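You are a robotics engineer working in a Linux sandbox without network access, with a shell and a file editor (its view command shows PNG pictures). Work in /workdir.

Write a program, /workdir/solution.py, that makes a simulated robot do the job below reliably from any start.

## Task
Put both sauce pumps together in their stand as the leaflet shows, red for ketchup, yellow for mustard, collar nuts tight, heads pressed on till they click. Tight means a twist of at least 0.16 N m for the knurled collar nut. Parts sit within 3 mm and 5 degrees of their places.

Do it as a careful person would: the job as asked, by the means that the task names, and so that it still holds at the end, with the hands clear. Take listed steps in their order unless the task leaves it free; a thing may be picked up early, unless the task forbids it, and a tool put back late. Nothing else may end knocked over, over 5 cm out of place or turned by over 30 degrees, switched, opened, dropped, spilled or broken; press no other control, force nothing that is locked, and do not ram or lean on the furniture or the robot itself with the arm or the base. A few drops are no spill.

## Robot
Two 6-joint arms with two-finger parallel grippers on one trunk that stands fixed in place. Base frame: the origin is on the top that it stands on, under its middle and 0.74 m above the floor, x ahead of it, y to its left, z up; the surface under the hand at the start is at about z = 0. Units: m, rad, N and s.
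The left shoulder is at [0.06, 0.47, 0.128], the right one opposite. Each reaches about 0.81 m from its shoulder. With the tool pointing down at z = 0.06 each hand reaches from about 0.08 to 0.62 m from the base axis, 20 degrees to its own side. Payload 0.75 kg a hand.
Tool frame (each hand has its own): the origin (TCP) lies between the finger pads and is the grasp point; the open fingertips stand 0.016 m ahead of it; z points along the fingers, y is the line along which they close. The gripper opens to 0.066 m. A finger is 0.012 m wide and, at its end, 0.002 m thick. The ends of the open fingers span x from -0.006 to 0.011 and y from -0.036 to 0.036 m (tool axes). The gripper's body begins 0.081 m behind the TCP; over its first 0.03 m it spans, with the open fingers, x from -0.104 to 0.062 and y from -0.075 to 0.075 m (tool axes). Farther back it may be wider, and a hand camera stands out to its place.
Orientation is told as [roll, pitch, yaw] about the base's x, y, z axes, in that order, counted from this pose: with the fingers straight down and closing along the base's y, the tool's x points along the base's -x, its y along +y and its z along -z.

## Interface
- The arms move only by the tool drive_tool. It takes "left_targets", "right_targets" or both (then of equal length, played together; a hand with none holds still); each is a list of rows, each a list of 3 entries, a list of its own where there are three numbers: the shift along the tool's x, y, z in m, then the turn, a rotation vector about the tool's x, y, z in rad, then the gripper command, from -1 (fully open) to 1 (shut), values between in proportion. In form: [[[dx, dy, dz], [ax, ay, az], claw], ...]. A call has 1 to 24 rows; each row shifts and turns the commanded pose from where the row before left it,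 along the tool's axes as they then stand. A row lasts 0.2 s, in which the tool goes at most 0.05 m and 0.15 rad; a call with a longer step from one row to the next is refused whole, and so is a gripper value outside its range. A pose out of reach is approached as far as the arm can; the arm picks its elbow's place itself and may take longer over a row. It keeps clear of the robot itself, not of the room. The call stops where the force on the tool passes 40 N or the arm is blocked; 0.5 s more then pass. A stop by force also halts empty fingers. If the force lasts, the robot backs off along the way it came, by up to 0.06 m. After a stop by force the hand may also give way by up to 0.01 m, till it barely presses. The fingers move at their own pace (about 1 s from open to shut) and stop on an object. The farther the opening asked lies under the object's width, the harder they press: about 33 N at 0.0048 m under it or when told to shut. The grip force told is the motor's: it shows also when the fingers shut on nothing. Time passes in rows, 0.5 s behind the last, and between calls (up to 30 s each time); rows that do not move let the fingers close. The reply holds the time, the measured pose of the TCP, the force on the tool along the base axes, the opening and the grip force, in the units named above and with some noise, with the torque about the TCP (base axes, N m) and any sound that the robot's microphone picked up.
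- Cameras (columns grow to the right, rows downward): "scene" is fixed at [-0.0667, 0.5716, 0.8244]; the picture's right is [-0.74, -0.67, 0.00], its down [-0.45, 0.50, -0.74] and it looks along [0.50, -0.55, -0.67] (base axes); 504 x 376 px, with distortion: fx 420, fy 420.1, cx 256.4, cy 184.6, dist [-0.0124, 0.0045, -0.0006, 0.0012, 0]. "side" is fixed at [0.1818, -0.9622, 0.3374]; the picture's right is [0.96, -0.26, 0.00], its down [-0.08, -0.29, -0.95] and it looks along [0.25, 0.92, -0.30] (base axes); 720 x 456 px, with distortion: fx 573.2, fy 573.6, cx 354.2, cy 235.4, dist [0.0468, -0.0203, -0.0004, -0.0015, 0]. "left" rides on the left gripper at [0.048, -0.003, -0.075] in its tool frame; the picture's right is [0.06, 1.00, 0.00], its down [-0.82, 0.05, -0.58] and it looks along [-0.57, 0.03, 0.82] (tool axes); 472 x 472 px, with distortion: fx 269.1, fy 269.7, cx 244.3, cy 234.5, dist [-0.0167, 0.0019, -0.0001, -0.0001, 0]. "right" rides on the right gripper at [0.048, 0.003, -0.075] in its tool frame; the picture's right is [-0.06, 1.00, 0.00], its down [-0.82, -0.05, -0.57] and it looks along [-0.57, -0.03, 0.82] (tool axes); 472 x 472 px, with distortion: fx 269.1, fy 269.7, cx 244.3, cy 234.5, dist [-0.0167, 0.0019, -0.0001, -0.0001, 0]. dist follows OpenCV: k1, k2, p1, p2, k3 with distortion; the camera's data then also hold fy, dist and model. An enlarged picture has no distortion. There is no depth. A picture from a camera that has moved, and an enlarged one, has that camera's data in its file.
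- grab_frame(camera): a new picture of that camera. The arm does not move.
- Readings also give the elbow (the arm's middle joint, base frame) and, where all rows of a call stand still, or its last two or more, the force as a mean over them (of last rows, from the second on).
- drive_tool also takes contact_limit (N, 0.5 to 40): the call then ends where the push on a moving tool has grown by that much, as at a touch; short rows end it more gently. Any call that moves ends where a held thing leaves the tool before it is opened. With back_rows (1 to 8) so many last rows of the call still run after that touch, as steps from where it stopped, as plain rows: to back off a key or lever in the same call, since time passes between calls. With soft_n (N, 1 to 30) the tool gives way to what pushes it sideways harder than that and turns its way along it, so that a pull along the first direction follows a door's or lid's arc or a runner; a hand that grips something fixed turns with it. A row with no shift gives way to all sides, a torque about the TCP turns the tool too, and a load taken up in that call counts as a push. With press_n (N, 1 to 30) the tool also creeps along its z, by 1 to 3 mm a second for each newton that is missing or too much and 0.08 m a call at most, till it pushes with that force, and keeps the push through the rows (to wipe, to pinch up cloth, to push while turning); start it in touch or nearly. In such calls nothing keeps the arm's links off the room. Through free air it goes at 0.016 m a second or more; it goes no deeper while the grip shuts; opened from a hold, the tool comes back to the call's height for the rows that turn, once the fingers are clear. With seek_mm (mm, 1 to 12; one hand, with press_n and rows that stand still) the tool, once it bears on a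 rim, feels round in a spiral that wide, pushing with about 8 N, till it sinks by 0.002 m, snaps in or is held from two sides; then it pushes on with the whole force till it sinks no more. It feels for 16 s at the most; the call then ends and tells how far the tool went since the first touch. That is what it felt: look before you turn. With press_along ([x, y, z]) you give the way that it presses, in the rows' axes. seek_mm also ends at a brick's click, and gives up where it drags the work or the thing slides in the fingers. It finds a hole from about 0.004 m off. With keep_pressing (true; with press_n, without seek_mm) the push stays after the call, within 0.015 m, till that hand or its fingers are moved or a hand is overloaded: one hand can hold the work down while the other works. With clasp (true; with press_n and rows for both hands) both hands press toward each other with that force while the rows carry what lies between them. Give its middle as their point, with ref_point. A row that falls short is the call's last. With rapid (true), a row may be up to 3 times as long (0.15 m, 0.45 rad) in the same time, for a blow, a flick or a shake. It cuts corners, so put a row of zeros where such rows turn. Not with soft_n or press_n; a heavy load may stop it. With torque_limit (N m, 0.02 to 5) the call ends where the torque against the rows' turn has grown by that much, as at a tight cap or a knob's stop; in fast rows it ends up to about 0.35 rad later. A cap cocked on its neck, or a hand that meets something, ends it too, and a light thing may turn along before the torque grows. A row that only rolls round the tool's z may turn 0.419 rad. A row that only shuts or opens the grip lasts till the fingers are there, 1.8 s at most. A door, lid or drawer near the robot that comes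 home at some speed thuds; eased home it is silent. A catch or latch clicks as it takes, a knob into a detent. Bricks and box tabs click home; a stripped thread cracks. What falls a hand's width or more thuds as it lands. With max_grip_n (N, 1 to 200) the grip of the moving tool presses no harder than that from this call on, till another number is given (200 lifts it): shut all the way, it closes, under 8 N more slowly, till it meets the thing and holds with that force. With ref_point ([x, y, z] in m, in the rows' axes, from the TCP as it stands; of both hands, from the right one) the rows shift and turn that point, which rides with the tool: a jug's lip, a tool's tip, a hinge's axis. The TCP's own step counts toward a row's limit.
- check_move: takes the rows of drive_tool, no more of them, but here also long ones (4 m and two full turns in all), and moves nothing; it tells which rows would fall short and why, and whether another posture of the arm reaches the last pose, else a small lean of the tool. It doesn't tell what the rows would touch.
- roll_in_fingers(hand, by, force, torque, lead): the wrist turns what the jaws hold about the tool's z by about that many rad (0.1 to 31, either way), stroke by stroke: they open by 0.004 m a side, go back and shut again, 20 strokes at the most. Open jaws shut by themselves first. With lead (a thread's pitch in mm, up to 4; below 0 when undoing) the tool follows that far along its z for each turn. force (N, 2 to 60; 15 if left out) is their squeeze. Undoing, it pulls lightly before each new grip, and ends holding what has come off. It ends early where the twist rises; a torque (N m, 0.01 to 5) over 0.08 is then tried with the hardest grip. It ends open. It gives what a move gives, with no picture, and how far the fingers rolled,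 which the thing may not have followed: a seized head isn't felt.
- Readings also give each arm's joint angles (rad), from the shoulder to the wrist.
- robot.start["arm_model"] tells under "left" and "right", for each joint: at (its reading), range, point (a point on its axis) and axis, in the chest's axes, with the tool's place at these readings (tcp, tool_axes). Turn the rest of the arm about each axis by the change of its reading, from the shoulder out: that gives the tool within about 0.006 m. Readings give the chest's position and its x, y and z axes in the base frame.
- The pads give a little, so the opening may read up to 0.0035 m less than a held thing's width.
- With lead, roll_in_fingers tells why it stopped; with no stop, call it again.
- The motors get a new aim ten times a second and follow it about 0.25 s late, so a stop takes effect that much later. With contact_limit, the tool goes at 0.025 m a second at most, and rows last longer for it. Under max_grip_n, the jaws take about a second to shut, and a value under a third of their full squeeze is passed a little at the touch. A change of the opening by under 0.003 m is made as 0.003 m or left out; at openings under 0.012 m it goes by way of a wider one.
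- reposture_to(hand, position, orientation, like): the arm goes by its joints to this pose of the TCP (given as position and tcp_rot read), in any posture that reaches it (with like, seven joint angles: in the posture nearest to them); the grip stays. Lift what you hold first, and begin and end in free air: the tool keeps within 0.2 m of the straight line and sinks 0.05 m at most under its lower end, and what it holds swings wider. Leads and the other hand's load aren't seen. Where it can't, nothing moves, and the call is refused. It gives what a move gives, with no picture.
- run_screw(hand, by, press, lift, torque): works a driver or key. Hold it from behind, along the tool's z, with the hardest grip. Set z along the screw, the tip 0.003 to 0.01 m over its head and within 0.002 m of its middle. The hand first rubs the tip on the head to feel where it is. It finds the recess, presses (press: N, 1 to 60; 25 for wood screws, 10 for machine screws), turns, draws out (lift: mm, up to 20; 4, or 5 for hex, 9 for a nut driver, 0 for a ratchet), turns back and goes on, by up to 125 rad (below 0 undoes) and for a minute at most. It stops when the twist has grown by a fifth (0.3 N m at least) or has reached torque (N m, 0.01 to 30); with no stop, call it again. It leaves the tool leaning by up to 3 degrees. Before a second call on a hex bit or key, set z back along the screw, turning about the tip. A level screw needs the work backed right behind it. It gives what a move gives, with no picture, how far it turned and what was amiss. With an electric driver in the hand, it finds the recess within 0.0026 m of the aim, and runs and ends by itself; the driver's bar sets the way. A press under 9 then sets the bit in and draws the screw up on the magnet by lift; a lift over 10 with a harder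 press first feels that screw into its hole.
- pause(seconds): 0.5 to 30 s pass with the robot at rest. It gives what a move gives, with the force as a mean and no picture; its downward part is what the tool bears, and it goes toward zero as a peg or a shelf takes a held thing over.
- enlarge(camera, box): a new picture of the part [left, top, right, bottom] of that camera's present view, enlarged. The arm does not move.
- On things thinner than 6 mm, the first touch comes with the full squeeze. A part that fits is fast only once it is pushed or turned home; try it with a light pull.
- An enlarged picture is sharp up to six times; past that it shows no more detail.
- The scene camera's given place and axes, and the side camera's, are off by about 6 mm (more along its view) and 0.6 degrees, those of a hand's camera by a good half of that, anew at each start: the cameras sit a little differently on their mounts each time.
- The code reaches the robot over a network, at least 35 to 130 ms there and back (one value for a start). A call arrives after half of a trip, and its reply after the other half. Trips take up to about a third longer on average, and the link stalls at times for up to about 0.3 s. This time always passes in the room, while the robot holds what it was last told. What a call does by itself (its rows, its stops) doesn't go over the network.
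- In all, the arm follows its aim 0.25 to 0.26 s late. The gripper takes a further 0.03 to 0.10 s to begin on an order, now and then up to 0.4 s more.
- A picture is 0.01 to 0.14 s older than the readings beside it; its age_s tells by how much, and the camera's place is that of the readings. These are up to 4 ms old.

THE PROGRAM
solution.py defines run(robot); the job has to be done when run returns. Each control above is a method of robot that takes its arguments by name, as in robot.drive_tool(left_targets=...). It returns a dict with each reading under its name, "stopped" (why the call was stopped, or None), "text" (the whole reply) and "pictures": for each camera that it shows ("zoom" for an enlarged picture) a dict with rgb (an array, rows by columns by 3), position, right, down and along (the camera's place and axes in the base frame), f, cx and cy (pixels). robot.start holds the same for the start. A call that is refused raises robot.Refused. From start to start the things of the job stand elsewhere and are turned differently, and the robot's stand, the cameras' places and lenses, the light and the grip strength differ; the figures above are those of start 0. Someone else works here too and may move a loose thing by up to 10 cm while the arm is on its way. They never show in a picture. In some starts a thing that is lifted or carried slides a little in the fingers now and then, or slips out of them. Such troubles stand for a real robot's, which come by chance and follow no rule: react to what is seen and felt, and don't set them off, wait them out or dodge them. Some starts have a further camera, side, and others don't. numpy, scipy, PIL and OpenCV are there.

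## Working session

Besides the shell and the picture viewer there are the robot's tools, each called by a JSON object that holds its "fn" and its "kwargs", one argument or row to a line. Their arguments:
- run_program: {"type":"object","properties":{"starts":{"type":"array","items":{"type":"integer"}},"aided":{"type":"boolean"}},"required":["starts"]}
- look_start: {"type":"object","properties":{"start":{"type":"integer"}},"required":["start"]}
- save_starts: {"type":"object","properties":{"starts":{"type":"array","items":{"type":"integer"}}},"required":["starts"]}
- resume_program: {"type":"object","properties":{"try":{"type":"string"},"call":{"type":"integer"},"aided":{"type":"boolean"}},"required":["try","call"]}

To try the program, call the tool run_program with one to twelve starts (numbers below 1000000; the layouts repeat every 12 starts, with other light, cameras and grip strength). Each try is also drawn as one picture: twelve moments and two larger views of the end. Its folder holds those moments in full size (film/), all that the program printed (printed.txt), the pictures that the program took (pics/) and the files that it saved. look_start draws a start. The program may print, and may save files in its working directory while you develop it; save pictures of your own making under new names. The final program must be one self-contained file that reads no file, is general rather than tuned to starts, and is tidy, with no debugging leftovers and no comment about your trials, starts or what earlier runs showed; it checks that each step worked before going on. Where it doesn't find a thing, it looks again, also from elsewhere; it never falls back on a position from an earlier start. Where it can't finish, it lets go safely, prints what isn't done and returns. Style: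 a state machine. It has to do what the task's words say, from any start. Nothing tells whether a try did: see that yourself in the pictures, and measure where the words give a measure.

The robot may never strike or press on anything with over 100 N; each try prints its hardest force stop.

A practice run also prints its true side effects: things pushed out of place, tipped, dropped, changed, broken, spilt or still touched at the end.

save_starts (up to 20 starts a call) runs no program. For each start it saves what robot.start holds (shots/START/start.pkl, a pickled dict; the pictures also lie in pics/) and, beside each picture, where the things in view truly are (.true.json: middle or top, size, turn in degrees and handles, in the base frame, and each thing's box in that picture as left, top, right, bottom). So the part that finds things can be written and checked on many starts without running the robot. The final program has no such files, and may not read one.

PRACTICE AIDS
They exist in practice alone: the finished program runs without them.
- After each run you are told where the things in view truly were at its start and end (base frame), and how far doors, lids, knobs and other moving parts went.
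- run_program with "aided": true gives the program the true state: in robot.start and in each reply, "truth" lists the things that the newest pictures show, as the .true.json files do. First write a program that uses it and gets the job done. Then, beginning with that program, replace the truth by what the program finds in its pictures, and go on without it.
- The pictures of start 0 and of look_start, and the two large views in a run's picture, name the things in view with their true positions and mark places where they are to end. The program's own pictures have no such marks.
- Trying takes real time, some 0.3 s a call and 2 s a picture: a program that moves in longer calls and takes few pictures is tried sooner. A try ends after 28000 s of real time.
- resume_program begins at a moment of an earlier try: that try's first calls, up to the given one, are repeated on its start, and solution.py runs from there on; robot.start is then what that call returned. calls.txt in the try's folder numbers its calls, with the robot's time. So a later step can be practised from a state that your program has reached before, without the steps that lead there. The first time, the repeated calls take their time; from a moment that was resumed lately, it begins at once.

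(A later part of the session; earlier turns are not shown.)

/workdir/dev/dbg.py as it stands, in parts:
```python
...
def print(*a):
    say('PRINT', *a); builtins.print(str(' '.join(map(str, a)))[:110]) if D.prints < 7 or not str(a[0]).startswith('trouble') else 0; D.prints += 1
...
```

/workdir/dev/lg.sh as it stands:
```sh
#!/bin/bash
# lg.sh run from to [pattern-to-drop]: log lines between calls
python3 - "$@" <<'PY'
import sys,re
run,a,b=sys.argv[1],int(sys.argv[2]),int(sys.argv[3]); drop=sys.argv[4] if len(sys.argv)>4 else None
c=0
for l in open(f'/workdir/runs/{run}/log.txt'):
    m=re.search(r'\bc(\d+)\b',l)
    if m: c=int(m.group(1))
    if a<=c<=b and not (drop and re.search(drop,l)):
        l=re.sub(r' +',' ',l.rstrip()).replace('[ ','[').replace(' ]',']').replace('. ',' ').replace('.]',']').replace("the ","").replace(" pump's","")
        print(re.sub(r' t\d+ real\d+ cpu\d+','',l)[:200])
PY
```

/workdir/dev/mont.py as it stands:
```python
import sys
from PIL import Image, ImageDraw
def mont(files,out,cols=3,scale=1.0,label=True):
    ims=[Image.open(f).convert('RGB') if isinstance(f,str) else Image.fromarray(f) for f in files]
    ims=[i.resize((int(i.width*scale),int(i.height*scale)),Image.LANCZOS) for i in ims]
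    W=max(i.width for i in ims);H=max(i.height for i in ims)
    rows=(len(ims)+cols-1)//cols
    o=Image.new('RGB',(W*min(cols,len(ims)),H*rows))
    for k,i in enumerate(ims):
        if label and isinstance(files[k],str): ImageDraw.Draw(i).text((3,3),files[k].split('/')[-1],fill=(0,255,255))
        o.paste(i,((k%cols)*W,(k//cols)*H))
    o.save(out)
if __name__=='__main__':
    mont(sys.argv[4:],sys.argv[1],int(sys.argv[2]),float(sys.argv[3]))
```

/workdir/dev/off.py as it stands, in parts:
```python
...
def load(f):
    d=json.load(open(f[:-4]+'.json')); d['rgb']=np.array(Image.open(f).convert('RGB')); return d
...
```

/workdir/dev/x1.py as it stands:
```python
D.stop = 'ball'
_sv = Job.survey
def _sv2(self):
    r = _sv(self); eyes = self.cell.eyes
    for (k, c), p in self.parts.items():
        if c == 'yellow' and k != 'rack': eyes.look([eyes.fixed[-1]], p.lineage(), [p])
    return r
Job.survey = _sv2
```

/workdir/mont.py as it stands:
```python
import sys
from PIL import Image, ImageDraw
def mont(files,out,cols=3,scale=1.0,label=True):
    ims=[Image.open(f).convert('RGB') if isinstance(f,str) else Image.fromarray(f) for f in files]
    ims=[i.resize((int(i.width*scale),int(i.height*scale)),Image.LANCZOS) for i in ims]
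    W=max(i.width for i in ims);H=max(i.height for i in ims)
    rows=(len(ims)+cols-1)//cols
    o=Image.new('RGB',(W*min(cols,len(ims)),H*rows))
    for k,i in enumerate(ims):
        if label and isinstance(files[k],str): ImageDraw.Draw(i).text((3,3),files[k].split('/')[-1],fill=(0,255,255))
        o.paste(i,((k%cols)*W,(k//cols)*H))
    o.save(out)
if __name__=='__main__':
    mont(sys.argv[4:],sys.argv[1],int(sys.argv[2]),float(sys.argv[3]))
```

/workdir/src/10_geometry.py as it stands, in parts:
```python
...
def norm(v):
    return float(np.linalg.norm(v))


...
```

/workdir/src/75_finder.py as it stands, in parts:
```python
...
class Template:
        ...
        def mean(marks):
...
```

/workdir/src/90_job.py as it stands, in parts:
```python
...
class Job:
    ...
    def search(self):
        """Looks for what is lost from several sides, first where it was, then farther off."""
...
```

{"fn": "run_program", "kwargs": {
  "starts": [3,4],
  "aided": true
}}

```text
start 3: the program ran to its end; ended at 478 s after 449 calls; force stops 0; side effects: none; picture: runs/020_start3/film.png
truly, at the start (base frame, m): pump stand middle [0.163, -0.008, 0.021], turned -68.0 degrees; sauce jar middle [0.12, 0.179, 0.04], turned -97.0 degrees; jar lid middle [-0.083, 0.132, 0.014], turned -108.0 degrees; pump barrel middle [0.218, 0.309, 0.057], turned -84.0 degrees; valve ball middle [0.232, 0.169, 0.022], turned -84.0 degrees; pump spring middle [0.223, 0.259, 0.033], turned -84.0 degrees; red piston middle [0.227, 0.213, 0.049], turned -84.0 degrees; sauce jar middle [0.125, -0.217, 0.04], turned -96.0 degrees; jar lid middle [-0.005, -0.213, 0.014], turned -113.0 degrees; pump barrel middle [0.241, -0.342, 0.057], turned -84.0 degrees;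 valve ball middle [0.226, -0.203, 0.022], turned -84.0 degrees; pump spring middle [0.236, -0.293, 0.033], turned -84.0 degrees; yellow piston middle [0.231, -0.247, 0.049], turned -84.0 degrees; knurled collar nut middle [0.12, 0.279, 0.013], turned -66.0 degrees; red pump head middle [-0.051, 0.258, 0.012], turned -58.0 degrees; knurled collar nut middle [0.153, -0.336, 0.013], turned -74.0 degrees
truly, at the end (base frame, m): pump stand middle [0.163, -0.008, 0.021], turned -68.0 degrees; sauce jar middle [0.15, 0.047, 0.049], turned -68.0 degrees; jar lid middle [0.15, 0.047, 0.096], turned -68.0 degrees; pump barrel middle [0.15, 0.046, 0.071], turned -113.0 degrees; valve ball middle [0.232, 0.169, 0.022], turned -84.0 degrees; pump spring middle [0.223, 0.259, 0.033], turned -84.0 degrees; red piston middle [0.227, 0.213, 0.049], turned -84.0 degrees; sauce jar middle [0.192, -0.055, 0.049], turned -68.0 degrees; jar lid middle [0.192, -0.054, 0.096], turned -158.0 degrees; pump barrel middle [0.192, -0.054, 0.071], turned -23.0 degrees; valve ball middle [0.226, -0.203, 0.022], turned -84.0 degrees; pump spring middle [0.235, -0.293, 0.033], turned -84.0 degrees; yellow piston middle [0.231, -0.247, 0.049], turned -84.0 degrees; knurled collar nut middle [0.12, 0.279, 0.013], turned -66.0 degrees; red pump head middle [-0.051, 0.258, 0.012], turned -58.0 degrees; knurled collar nut middle [0.153, -0.336, 0.013], turned -74.0 degrees
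trouble: the red pump's jar catches on its way in
trouble: the yellow pump's lid catches on its way in
not done: set in red ball, set in yellow ball, set in red spring, set in yellow spring, set in red piston, set

start 4: the program ran to its end; ended at 464 s after 443 calls; force stops 0; side effects: none; picture: runs/020_start4/film.png
truly, at the start (base frame, m): pump stand middle [0.302, -0.199, 0.021], turned -77.0 degrees; sauce jar middle [0.343, -0.02, 0.04], turned -92.0 degrees; jar lid middle [0.213, 0.011, 0.014], turned -96.0 degrees; pump barrel middle [0.454, 0.135, 0.057], turned -80.0 degrees; valve ball middle [0.479, -0.003, 0.022], turned -80.0 degrees; pump spring middle [0.463, 0.086, 0.033], turned -80.0 degrees; red piston middle [0.471, 0.041, 0.049], turned -80.0 degrees; sauce jar middle [0.354, -0.405, 0.04], turned -115.0 degrees; jar lid middle [0.235, -0.409, 0.014], turned -92.0 degrees; pump barrel middle [0.472, -0.544, 0.057], turned -79.0 degrees; valve ball middle [0.446, -0.406, 0.022], turned -79.0 degrees; pump spring middle [0.463, -0.494, 0.033], turned -79.0 degrees; yellow piston middle [0.455, -0.449, 0.049], turned -79.0 degrees; knurled collar nut middle [0.332, 0.11, 0.013], turned -103.0 degrees; red pump head middle [0.224, 0.122, 0.012], turned -72.0 degrees; knurled collar nut middle [0.343, -0.536, 0.013], turned -111.0 degrees
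truly, at the end (base frame, m): pump stand middle [0.302, -0.199, 0.021], turned -77.0 degrees; sauce jar middle [0.299, -0.141, 0.049], turned -77.0 degrees; jar lid middle [0.299, -0.141, 0.096], turned -77.0 degrees; pump barrel middle [0.299, -0.14, 0.071], turned -107.0 degrees; valve ball middle [0.479, -0.003, 0.022], turned -80.0 degrees; pump spring middle [0.463, 0.086, 0.033], turned -80.0 degrees; red piston middle [0.471, 0.041, 0.049], turned -80.0 degrees; sauce jar middle [0.325, -0.25, 0.049], turned -77.0 degrees; jar lid middle [0.325, -0.249, 0.096], turned -77.0 degrees; pump barrel middle [0.326, -0.249, 0.071], turned -62.0 degrees; valve ball middle [0.446, -0.406, 0.022], turned -80.0 degrees; pump spring middle [0.462, -0.494, 0.033], turned -80.0 degrees; yellow piston middle [0.454, -0.449, 0.049], turned -80.0 degrees; knurled collar nut middle [0.332, 0.11, 0.013], turned -103.0 degrees; red pump head middle [0.224, 0.122, 0.012], turned -72.0 degrees; knurled collar nut middle [0.343, -0.536, 0.013], turned -111.0 degrees
not done: set in red ball, set in yellow ball, set in red spring, set in yellow spring, set in red piston, set
```

```bash
cd /workdir; dev/lg.sh 020_start3 0 135 'find|drive' | cut -c1-150 | head -150
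```

```text
STATE survey c0 None
 fit c31 sc x1.2 -leaflet n316 q0.81 b6 s1.5 [-0.8 5.7 0.7 -0.2 -0 -0.9]
 fit c31 sc x1.2 -stand n389 q0.85 b1 s1.5 [1.6 1.2 -1.8 0.1 -0.1 -0.1]
 fit c31 sc x1.2 yjar n89 q0.82 b0 s1.9 [0.2 -2.4 -0 -0 0.1 -0.1]
 fit c31 sc x1.2 rjar n198 q0.84 b1 s1.3 [0.5 -1.2 -1.4 -0.2 -0.1 -0]
 fit c31 sc x1.2 ylid n156 q0.38 b1 s1.7 [-0.3 2.1 1.7 -0 -0 0.1]
 fit c31 sc x1.2 rlid n160 q0.90 b1 s3.2 [2 1.2 -5.7 -0 -0.1 0]
 fit c31 sc x1.2 rrack n134 q0.87 b0 s1.1 [-0.1 -0.5 -2.3 0 -0.1 0]
 fit c31 sc x1.2 yrack n132 q0.80 b0 s0.6 [-0.6 0.3 -0.9 0 -0 0]
 fit c31 sc x1.2 rnut n92 q0.90 b1 s0.4 [0.4 0.1 -1 0 -0 0]
 fit c31 sc x1.2 rhead n105 q0.89 b1 s0.6 [0.1 0.9 0.6 0 -0 -0]
 fit c31 sc x1.2 yhead n26 q0.82 b0 s1.1 [-1 0.6 1.4 -0 -0.1 -0]
 fit c32 si x1.0 -leaflet n72 q0.98 b13 s1.2 [-8.2 2.5 0.6 0 -0.4 -0.4]
 fit c32 si x1.0 -stand n309 q0.79 b2 s2.8 [6.5 -4.7 11 0.4 0.6 -0.1]
 fit c32 si x1.0 yjar n207 q0.81 b1 s3.2 [-1.2 -2.7 -2.8 -0.1 -0.1 0.1]
 fit c32 si x1.0 rjar n190 q0.81 b1 s3.3 [-1.6 -2.1 2.8 0 -0.1 -0.1]
 fit c32 si x1.0 ylid n110 q0.82 b1 s1.9 [-1 1.3 -0.7 -0.1 -0 -0.1]
 fit c32 si x1.0 rlid n139 q0.71 b1 s4.4 [-3.3 2.7 1.9 -0.3 -0.2 0]
 fit c32 si x1.0 rrack n38 q0.71 b1 s0.7 [-0.2 -0.5 0.1 0 -0 -0]
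 fit c32 si x1.0 yrack n111 q0.85 b1 s1.0 [0.7 -0.5 -1.3 0 0 0]
 fit c32 si x1.0 ynut n52 q0.96 b1 s0.4 [0.9 -0.7 -3 0 -0 0]
 fit c32 si x1.0 rnut n75 q0.90 b0 s0.4 [0.3 0.2 1.9 -0 -0 0]
 fit c32 si x1.0 rhead n72 q0.80 b0 s2.9 [-0.5 2.1 1.7 -0.1 -0 -0]
 fit c32 si x1.0 yhead n73 q0.73 b1 s1.9 [-0.2 1.3 1 0.1 0.4 0.2]
 fit c37 si x3.8 yjar n207 q0.84 b1 s2.3 [0.4 0.5 1.4 0.1 -0.2 0]
 LOOK c37 si jar:0.84
 fit c38 si x3.8 ylid n112 q0.80 b1 s1.5 [0.9 0 -2.7 -0.2 0 0]
 LOOK c38 si lid:0.80
 fit c39 si x3.8 yrack n71 q0.92 b1 s1.7 [0.5 -0.1 -1.8 0.1 -0 0]
 fit c39 si x3.8 ybarrel n150 q0.81 b6 s1.3 [1.1 -1.1 -3.8 -0.3 -0 -0]
 LOOK c39 si rack:0.92 barrel:0.81
 fit c40 si x3.8 yrack n87 q0.81 b1 s1.5 [0.2 0 -0.1 -0.1 0 0.1]
 fit c40 si x3.8 yball n18 q0.94 b2 s1.6 [-0.2 2.8 14.1 0 0 0]
 LOOK c40 si rack:0.81 ball:0.94
 fit c41 si x3.8 yrack n115 q0.82 b1 s0.9 [0.1 -0.1 -0.9 0 -0 0]
 fit c41 si x3.8 yspring n51 q0.84 b3 s0.9 [-0.9 1.5 5.5 -0.1 -0.1 0.1]
 LOOK c41 si rack:0.82 spring:0.84
 fit c42 si x3.8 yrack n82 q0.80 b1 s0.8 [0 0.1 0.6 -0.1 -0 0.1]
 fit c42 si x3.8 ypiston n101 q0.86 b4 s2.0 [1 -0.4 -4.2 -0.9 0.1 -0.1]
 LOOK c42 si rack:0.80 piston:0.86
 fit c43 si x3.8 ynut n53 q0.94 b1 s1.3 [0.9 -0.3 -3.4 0.1 0 -0]
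 LOOK c43 si nut:0.94
 fit c44 si x3.8 yhead n73 q0.55 b1 s4.1 [-0.7 1.9 2.6 0.1 0.8 0.4]
 fit c44 si x3.8 yhead n73 q0.70 b22 s1.0 [1.6 0.6 -6.5 0 2.6 1.3]
 LOOK c44 si head:0.70
STATE choose c44
STATE reach c44 red jar left tilt 0 az -98 -> stand
 fit c47 le x1.0 -stand n72 q0.94 b1 s0.9 [0.6 1.2 -0 -0.1 0.1 -0.1]
 fit c47 le x1.0 rrack n63 q0.90 b1 s1.1 [0.4 -0.5 -0.5 0.1 -0.1 0]
 fit c47 le x1.0 rjar n180 q0.87 b1 s0.9 [-0.2 0.2 -0.6 0.1 -0.1 -0]
 LOOK c47 le stand:0.94 rack:0.90 jar:0.87 nut:-
 fit c48 le x2.6 rjar n180 q0.76 b2 s1.0 [0.3 0.1 0.1 -0 0 0.1]
 fit c48 le x2.6 rjar n180 q0.77 b42 s0.4 [0.3 0.1 0 -0 0 0.1]
 LOOK c48 le jar:0.76
 fit c50 le x2.1 rjar n168 q0.74 b4 s0.5 [0 0.4 -0.2 -0 -0 0]
 fit c50 le x2.1 rjar n168 q0.74 b41 s0.4 [0 0.4 -0.2 -0 -0 0]
 LOOK c50 le jar:0.74
 fit c52 le x1.9 rjar n163 q0.74 b3 s0.7 [0.2 -0.1 -0.3 -0 0 0]
 fit c52 le x1.9 rjar n163 q0.74 b44 s0.3 [0.2 -0.1 -0.3 -0 0 0]
 LOOK c52 le jar:0.74
 fit c54 le x1.7 rjar n126 q0.78 b4 s0.7 [0 -0 -0.4 -0 0.1 0]
 LOOK c54 le jar:0.78
STATE grasp c54 red jar
 fit c57 le x1.8 rjar n77 q0.89 b25 s0.9 [0.1 -0.6 0.4 0.1 1.2 0.5]
 LOOK c57 le jar:0.89
STATE carry c57 red jar h12 inhand [-1.4 0.1 -1.3 -1.3 -0.3 -0.3] lean 1.2 miss [-29.8 132.5 -13.7] tilt 1
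 fit c59 le x1.0 -stand n114 q0.85 b2 s0.8 [0.1 0.1 0.4 -0.1 0.2 0.1]
 LOOK c59 le stand:0.85 leaflet:- rack:-
 fit c60 le x1.6 -stand n114 q0.77 b1 s1.0 [0 0.4 -0.4 -0.2 0 -0]
 fit c61 si x2.4 -stand n291 q0.75 b1 s2.3 [-0.1 0.6 1.2 -0.1 -0.2 0.2]
 fit c62 ri x4.1 -stand n383 q0.79 b7 s1.6 [-0.6 1.1 1 -0 0.2 0.1]
 fit c60 le x1.6 -stand n114 q0.78 b26 s0.9 [0 0.5 -0.5 -0.2 0 -0]
 fit c61 si x2.4 -stand n291 q0.74 b1 s1.5 [0.4 -0.2 -0.1 0.2 0.1 0.1]
 fit c62 ri x4.1 -stand n383 q0.78 b7 s1.5 [-0.4 0.7 0.8 0.1 0.2 0.1]
 fit c61 si x2.4 -stand n291 q0.74 b13 s2.0 [-0.1 0.6 1 -0.1 -0.2 0.2]
 fit c62 ri x4.1 -stand n383 q0.79 b7 s1.5 [-0.3 1.1 1.4 0 0.2 0.1]
 fit c60 le x1.6 -stand n113 q0.78 b2 s1.2 [-0.1 -0.1 -0.7 -0.2 0 -0]
 fit c62 ri x4.1 -stand n383 q0.78 b15 s1.1 [-0.5 1 1.2 0 0.3 0.3]
 fit c60 le x1.6 -stand n118 q0.77 b7 s1.6 [-3.2 0.9 0.2 -0.2 0 -0.1]
 fit c61 si x2.4 -stand n291 q0.75 b1 s2.5 [-0.4 0.5 1.3 -0.1 -0 0.3]
 fit c60 le x1.6 rjar n77 q0.80 b14 s0.8 [0 0.1 -0.2 -0 0.3 0.3]
 fit c61 si x2.4 rjar n161 q0.74 b2 s2.4 [1 -1.2 4 0.1 0 0.2]
 fit c62 ri x4.1 rjar n160 q0.82 b1 s2.5 [0.3 0.3 0.8 0.2 0.4 0.3]
 LOOK c62 le+si+ri stand:0.77 jar:0.79
 fit c64 le x1.6 -stand n110 q0.79 b2 s1.6 [0.6 0.8 -0.4 -0.1 -0.1 -0.1]
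 fit c65 si x2.7 -stand n266 q0.76 b1 s0.9 [0 0.1 0.3 -0.1 -0.1 0.1]
 fit c66 ri x5.0 -stand n348 q0.81 b1 s1.4 [-0.1 -0 0.4 0 0.2 0.1]
 fit c64 le x1.6 rjar n77 q0.76 b14 s0.5 [0.1 -0.1 0.2 0 -0.2 -0.1]
 fit c65 si x2.7 rjar n171 q0.76 b1 s2.3 [0.9 -0.1 5 0.1 0.3 0]
 fit c66 ri x5.0 rjar n156 q0.85 b1 s2.1 [0.1 -0.1 -0.2 0.1 0.4 0.2]
 LOOK c66 le+si+ri stand:0.79 jar:0.79
STATE line_up c66 red jar h12 inhand [-1.1 -0.1 -2.3 -1.1 -0.2 -0] lean 0.5 miss [-0.8 -0.2 -1.3] tilt 2
STATE lower c66 red jar h12 inhand [-1.1 -0.1 -2.3 -1.1 -0.2 -0] lean 0.5 miss [-0.8 -0.2 -1.3] tilt 2
 fit c71 le x1.6 -stand n106 q0.77 b2 s2.1 [-0.3 0.1 -0.8 -0.3 -0.2 0]
 fit c72 si x2.8 -stand n263 q0.78 b1 s0.8 [-0 -0 -0.2 0 -0.1 0.1]
 fit c73 ri x5.1 -stand n344 q0.79 b1 s0.7 [-0 -0 0 0 0.1 0]
 fit c71 le x1.6 -stand n106 q0.77 b32 s1.0 [0 0.4 -0.6 -0 -0 -0.2]
 fit c72 si x2.8 -stand n263 q0.78 b1 s0.9 [-0.1 -0.1 -0.2 -0 0 0.1]
 fit c73 ri x5.1 -stand n345 q0.79 b1 s0.6 [-0 -0.1 0 0.1 0.1 0]
 fit c72 si x2.8 -stand n263 q0.77 b15 s0.7 [0.1 -0.2 -0.2 0.1 -0 0.1]
 fit c73 ri x5.1 -stand n345 q0.79 b1 s1.0 [-0 -0.1 -0 0.1 0.1 0]
 fit c71 le x1.6 -stand n106 q0.77 b2 s1.1 [-0 0.6 -0.5 -0 -0 -0.1]
 fit c73 ri x5.1 -stand n345 q0.79 b17 s0.6 [-0.1 -0.2 -0.1 0.1 0.1 -0]
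 fit c71 le x1.6 -stand n106 q0.76 b3 s1.1 [-0 0.1 -0.7 -0 -0.1 -0.1]
 fit c72 si x2.8 -stand n263 q0.78 b1 s1.0 [-0 -0.1 -0.1 -0 -0 0.1]
 fit c71 le x1.6 rjar n77 q0.86 b14 s0.3 [-0 0 0.1 -0.1 0.1 -0]
 fit c72 si x2.8 rjar n171 q0.73 b1 s2.5 [1 -0.3 4.9 0.1 0.3 0.1]
 fit c73 ri x5.1 rjar n155 q0.81 b1 s2.2 [0.2 0.4 0.9 0.2 0.3 0.1]
 LOOK c73 le+si+ri stand:0.78 jar:0.80
STATE line_up c73 red jar h3 inhand [-1 -0.1 -2.7 -1.1 -0.2 -0] lean 0.6 miss [0.2 0.6 -0.6] tilt 1
 fit c77 le x1.6 -stand n109 q0.80 b2 s0.9 [0 0.5 -0.3 -0.1 -0 -0.1]
 fit c78 si x2.8 -stand n262 q0.77 b1 s0.7 [-0 -0 -0.1 -0 -0.1 0.1]
 fit c79 ri x5.1 -stand n345 q0.78 b1 s0.5 [-0 -0 0 0 0.1 0]
 fit c77 le x1.6 rjar n77 q0.86 b14 s0.8 [0.1 -0.2 0.5 -0.4 0.1 0.1]
 fit c78 si x2.8 rjar n171 q0.80 b1 s4.6 [0.5 0.1 2.3 0.8 -0.2 0.7]
 fit c79 ri x5.1 rjar n156 q0.83 b1 s1.7 [0.3 0.4 1.3 0.2 0.1 -0.1]
 LOOK c79 le+si+ri stand:0.78 jar:0.83
STATE lower c79 red jar h3 inhand [-1 -0.1 -2.5 -0.8 -0.5 0.1] lean 0.7 miss [-0 -0.5 -0.3] tilt 1
 fit c84 le x1.5 -stand n109 q0.78 b4 s0.9 [0.3 0.1 -0.3 -0.1 -0 -0.1]
 fit c85 si x2.7 -stand n260 q0.79 b1 s0.9 [-0.3 -0.1 -0.2 -0 0 0.1]
 fit c86 ri x5.1 -stand n345 q0.78 b1 s0.5 [-0 -0 0 0 0 0.1]
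 fit c84 le x1.5 rjar n76 q0.85 b27 s1.1 [-0.3 -0.4 0.6 -0 0.4 -0.1]
 fit c85 si x2.7 rjar n161 q0.85 b2 s3.2 [0.4 -0.9 0.3 0.5 -0.1 0.4]
 fit c86 ri x5.1 rjar n155 q0.84 b1 s2.0 [-0.3 -0.5 -0.5 -0.2 -0.1 -0.1]
 LOOK c86 le+si+ri stand:0.78 jar:0.85
PRINT trouble: red jar catches on its way in
STATE recover c86 red jar
STATE carry c88 red jar h3 inhand [-0.9 -0.4 -2.4 -0.8 -0.4 -0.1] lean 0.8 miss [1.5 -2.1 28] tilt 1
 fit c90 le x1.0 -stand n128 q0.82 b1 s0.6 [0.2 -0.2 0.2 0 -0.1 0]
 LOOK c90 le stand:0.82 leaflet:- rack:-
 fit c91 le x1.6 -stand n128 q0.76 b1 s1.0 [-0.3 0.2 -0.2 0 0.1 -0]
 fit c92 si x2.4 -stand n290 q0.73 b1 s1.4 [-0.2 0.2 0.9 -0 -0 0.1]
 fit c93 ri x4.5 -stand n383 q0.80 b1 s0.6 [-0.1 0.1 -0.1 -0 0 0]
 fit c91 le x1.6 -stand n128 q0.80 b27 s0.6 [-0.7 0.2 -0.3 0 -0.1 -0]
 fit c92 si x2.4 -stand n290 q0.74 b1 s1.7 [0.3 0.4 0.5 -0 -0.1 0.1]
 fit c93 ri x4.5 -stand n383 q0.80 b1 s1.6 [-0.3 0.2 0.1 0 0 0.1]
 fit c92 si x2.4 -stand n290 q0.75 b13 s1.3 [-0.3 0.3 0.8 -0.1 -0.1 0.1]
 fit c93 ri x4.5 -stand n383 q0.80 b1 s1.1 [-0.1 0.2 0.2 -0 0 0]
 fit c91 le x1.6 -stand n128 q0.76 b1 s1.0 [-0.2 -0.1 -0.4 0 0.1 -0]
 fit c93 ri x4.5 -stand n383 q0.80 b15 s0.5 [-0 0 -0.1 -0 0 0]
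 fit c91 le x1.6 -stand n128 q0.76 b2 s1.0 [-0.4 0.2 -0.1 0 0.1 -0]
 fit c92 si x2.4 -stand n290 q0.74 b1 s1.4 [-0.2 0.2 0.9 -0 -0 0.1]
 fit c91 le x1.6 rjar n77 q0.82 b15 s1.4 [0.3 0.1 -0 0.3 0.3 0.2]
 fit c92 si x2.4 rjar n171 q0.84 b1 s3.6 [0.4 -0.2 1.9 0.5 -0.2 0.6]
 fit c93 ri x4.5 rjar n158 q0.86 b1 s2.4 [0.6 0.4 1.8 0.1 0.1 -0.2]
 LOOK c93 le+si+ri stand:0.76 jar:0.84
 fit c95 le x1.6 -stand n112 q0.80 b2 s1.1 [0.2 0.4 -0.2 -0 -0.1 -0.1]
 fit c96 si x2.7 -stand n267 q0.77 b1 s0.7 [-0.1 0 0.2 -0.1 -0.1 0]
 fit c97 ri x5.0 -stand n348 q0.78 b1 s0.9 [-0.1 0 -0.1 0 0 0.1]
 fit c95 le x1.6 rjar n76 q0.88 b14 s1.0 [0.2 -0 0.2 0 0.4 0.2]
```

```bash
cd /workdir && python3 mont.py v/a.png 4 0.62 runs/020_start4/ov/00{37,38,39,40,41,42,43,44}.jpg; python3 -c "
from PIL import Image;print(Image.open('runs/020_start4/ov/0038.jpg').size)"; dev/lg.sh 020_start3 76 86 'fit'
```

```text
(936, 593)
 c76 l drive1 [-0.1 -0.3 1.1] miss [0.3 -0.5 0.2] F [1.3 -7.5 -1.7] w 2.0
 LOOK c79 le+si+ri stand:0.78 jar:0.83
STATE lower c79 red jar h3 inhand [-1 -0.1 -2.5 -0.8 -0.5 0.1] lean 0.7 miss [-0 -0.5 -0.3] tilt 1
 c80 l drive1 [-0.5 -0.1 -3.2] miss [1 -0 2] F [-0.7 2.8 0.5] w 2.0
 c81 l drive1 [-1 0 -4.9] miss [0.7 -0.4 3.4] F [-0.4 1.5 3.3] w 2.0
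 c82 l drive1 [-0.7 0.4 -6.3] miss [0.5 -0.7 5.9] F [-0.8 2.3 12] w 2.0
 c83 l drive1 [-0 -0 0] miss [-0.2 -0 -0] F [-1.8 2.9 0.2] w 2.0
 LOOK c86 le+si+ri stand:0.78 jar:0.85
PRINT trouble: red jar catches on its way in
STATE recover c86 red jar
```

View /workdir/v/a.png

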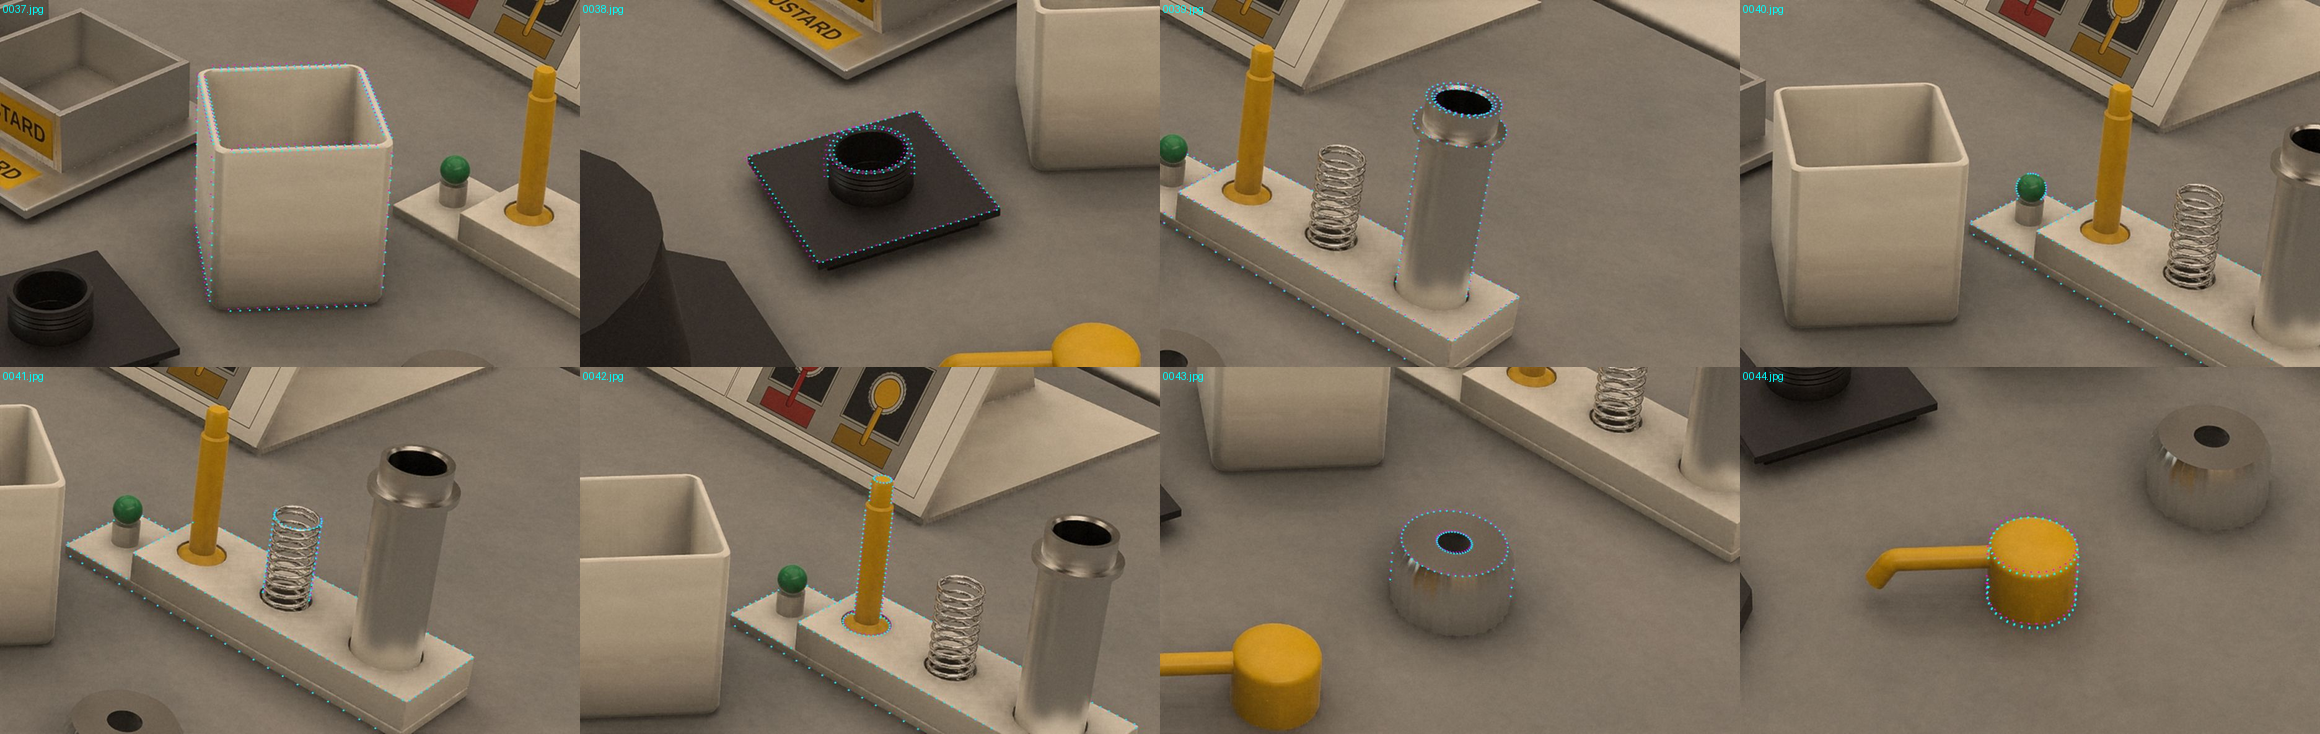

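```bash
cd /workdir && grep -n "STATE lower.*h3 \|PRINT" runs/020_start3/log.txt | cut -c1-150 | sed 's/real.*the//' ; ls runs/020_start3/pics | sed -n '20,23p'; sed -n 36,38p runs/020_start3/calls.txt
```

```text
162:STATE lower c79 t117  red pump's jar h3 inhand [-1.  -0.1 -2.5 -0.8 -0.5  0.1] lean 0.7 miss [-0.  -0.5 -0.3] tilt 1
174:PRINT trouble: the red pump's jar catches on its way in
238:STATE lower c110 t138  red pump's jar h3 inhand [-0.8 -0.2 -3.  -0.8 -0.1  0. ] lean 0.4 miss [-0.  -0.1 -0.8] tilt 1
373:STATE lower c172 t195  yellow pump's jar h3 inhand [-0.5  0.2 -0.3 -0.  -0.2  0.1] lean 0.3 miss [-0.7  0.3  1.4] tilt 0
485:STATE lower c226 t258  red pump's lid h3 inhand [ 1.1 -0.   1.1  0.1  0.2  0.1] lean 0.2 miss [ 0.  -0.1  1. ] tilt 0
579:STATE lower c273 t309  yellow pump's lid h3 inhand [-0.7  0.2 -0.6  0.1 -0.6  0.1] lean 0.1 miss [-0.4  0.2 -1. ] tilt 1
593:PRINT trouble: the yellow pump's lid catches on its way in
650:STATE lower c306 t331  yellow pump's lid h3 inhand [-1.1  0.6 -1.1 -1.3 -2.4 -0.1] lean 0.5 miss [-0.2 -0.3 -1.1] tilt 3
765:STATE lower c357 t382  red pump's barrel h3 inhand [ 0.4  0.4 -1.1 -0.2  0.  -0.1] lean 0.1 miss [ 0.4 -0.3  1.3] tilt 0
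913:STATE lower c420 t446  yellow pump's barrel h3 inhand [ 0.6 -0.9 -0.9  0.6 -0.1  0.6] lean 0.4 miss [ 0.3  0.5 -0. ] tilt 1
972:PRINT not done: set in red ball, set in yellow ball, set in red spring, set in yellow spring, set in red piston, set in yellow piston, set in red 
016_zoom.png
018_zoom.json
018_zoom.png
022_zoom.json
36 84.5 s drive_tool
37 84.5 s enlarge
38 84.8 s enlarge
```

```bash
cd /workdir && python3 mont.py v/a.png 3 0.75 runs/020_start3/ov/0{271,272,273,355,356,357}.jpg;  dev/lg.sh 020_start3 271 281 'stand|LOOK' | cut -c1-130
```

```text
 fit c272 si x3.8 yjar n91 q0.73 b1 s1.3 [-0.1 0.1 -0.7 0.1 -0.1 0.1]
 fit c273 le x6.0 yjar n89 q0.58 b1 s1.3 [-0 -0.2 0.4 -0.1 -0.1 -0]
 fit c271 ri x1.5 ylid n128 q0.92 b3 s0.2 [-0 0.1 -0.1 0 -0 -0]
 fit c272 si x3.8 ylid n95 q0.87 b1 s0.7 [-0.3 -0.1 -1.5 0 0.1 -0.1]
 fit c273 le x6.0 ylid n123 q0.91 b1 s1.4 [-0.3 -0.1 1.3 -0 0.1 -0]
STATE line_up c273 yellow lid h3 inhand [-0.7 0.2 -0.6 0.1 -0.6 0.1] lean 0.1 miss [-0.4 0.2 -1] tilt 1
STATE lower c273 yellow lid h3 inhand [-0.7 0.2 -0.6 0.1 -0.6 0.1] lean 0.1 miss [-0.4 0.2 -1] tilt 1
 c274 r drive1 [0.4 -0.2 -3] miss [-0.1 1.2 0.8] F [-0.1 0.4 2.4] w 35.0
 c275 r drive1 [0 -2 -3.9] miss [-0.1 1.8 2.6] F [-0.5 0.2 6.8] w 35.0
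 c276 r drive1 [0.1 -1.8 -5.6] miss [-0.3 2.3 5.2] F [0.6 0.8 14.5] w 35.3
 c277 r drive1 [0 -0 0] miss [0.1 0.1 0] F [-0.1 1.3 8] w 35.3
 fit c279 si x3.8 yjar n71 q0.66 b2 s1.6 [0.3 -0.4 0.4 -0.3 0 0.2]
 fit c280 le x6.0 yjar n82 q0.55 b1 s0.5 [0.1 0.1 0.1 0.1 -0.1 -0]
 fit c278 ri x1.4 ylid n128 q0.92 b7 s1.9 [0.3 0.7 -0.1 -1.7 1.2 0.7]
 fit c279 si x3.8 ylid n94 q0.93 b2 s1.1 [0.1 -0.3 -0.7 0.2 -0 -0.1]
 fit c280 le x6.0 ylid n125 q0.92 b1 s1.2 [-0.3 -0.1 0.8 -0 0 -0.1]
PRINT trouble: yellow lid catches on its way in
STATE recover c280 yellow lid
```

View /workdir/v/a.png

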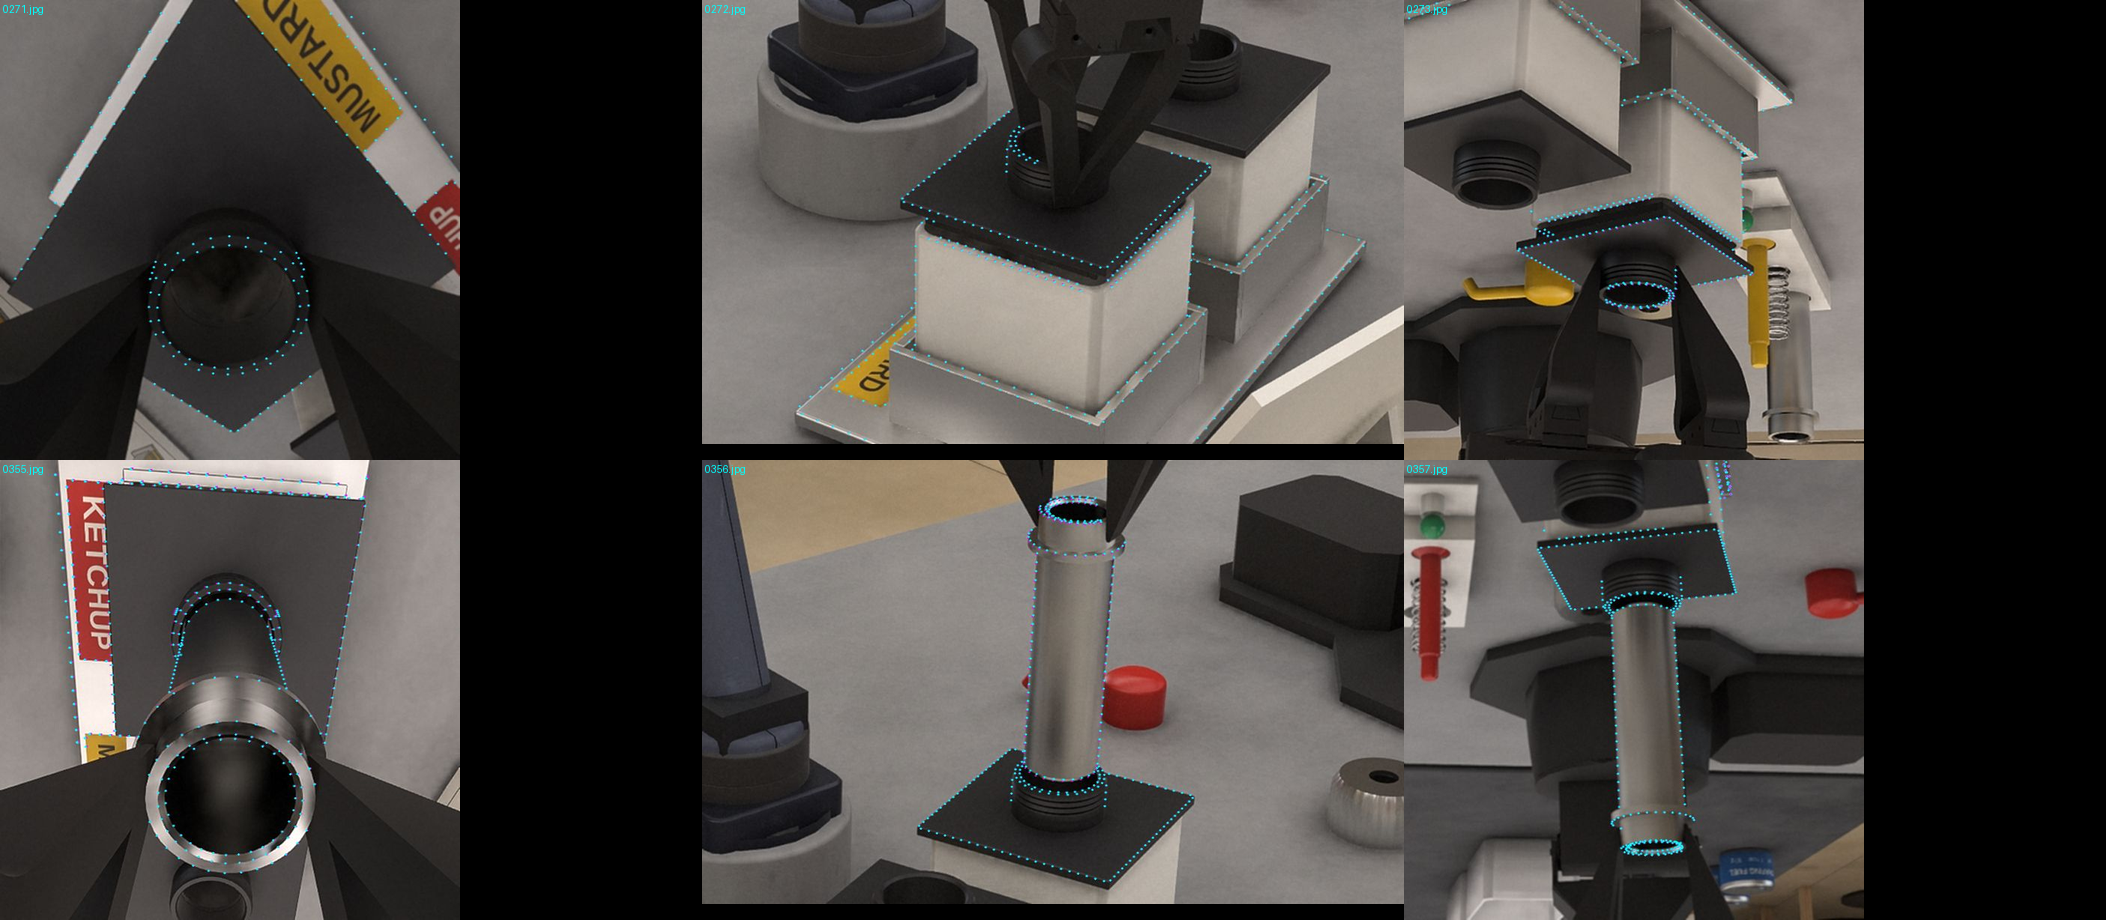

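```bash
cd /workdir && cat > dev/n1.py <<'E'
import re,sys,glob,numpy as np
np.set_printoptions(precision=2,suppress=True)
F={0:[],1:[],2:[]}; M=[]
for f in sum([glob.glob(f'runs/{r}*/log.txt') for r in sys.argv[1:]],[]):
    st='';k=0;prev=None
    for l in open(f):
        if l.startswith('STATE'): st=l.split()[1]+(' free' if ' h12 ' in l else ''); k=0; prev=np.zeros(3)
        m=re.search(r'drive\d+ \[(.*?)\] miss \[(.*?)\]',l)
        if m:
            d,e=[np.array(x.split(),float) for x in m.groups()]
            if st=='lower free' and d[2]<-1 and k<3: F[k].append(e-prev); prev=e; k+=1
            if st=='line_up' and np.linalg.norm(d)<3: M.append(e)
for k,v in F.items():
    v=np.array(v); print(k,len(v),'lateral rms',np.sqrt((v[:,:2]**2).sum(1).mean()).round(2),'z',v[:,2].mean().round(2),v[:,2].std().round(2))
v=np.array(M); print('small moves',len(v),np.sqrt((v[:,:2]**2).sum(1).mean()).round(2),v[:,2].std().round(2))
E
python3 dev/n1.py 020; python3 - <<'E'
import pickle,numpy as np
np.set_printoptions(precision=1,suppress=True,linewidth=200)
m=pickle.load(open('/workdir/runs/020_start3/moves.pkl','rb'))
for c,k,a,r in m:
    if 262<=c<=277: print(c,np.array(r['right_joint angles'])*1e3,np.array(r['right_position'])*1e3)
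E
```

```text
0 14 lateral rms 0.75 z 0.55 1.13
1 14 lateral rms 0.82 z -0.26 1.21
2 14 lateral rms 0.49 z -0.18 1.09
small moves 44 0.78 1.12
263 [1279.  304.    0. 1485.  -33. 1342.  131.] [193.5 -49.  132. ]
267 [1279.  311.    0. 1485.  -37. 1333.  140.] [194.3 -47.5 129.2]
268 [1281.  314.    0. 1492.  -40. 1326.  143.] [194.1 -47.8 125.6]
269 [1283.  316.    0. 1499.  -40. 1318.  140.] [193.7 -47.6 122.7]
270 [1283.  318.    0. 1499.  -40. 1316.  140.] [193.6 -47.3 121.7]
274 [1283.  321.    0. 1501.  -40. 1307.  138.] [194.  -46.2 119.8]
275 [1281.  321.    0. 1506.  -38. 1300.  136.] [193.9 -46.4 118.5]
276 [1281.  319.    0. 1511.  -35. 1292.  136.] [193.6 -45.9 118. ]
277 [1279.  319.    0. 1511.  -33. 1292.  136.] [193.7 -45.8 118. ]
```

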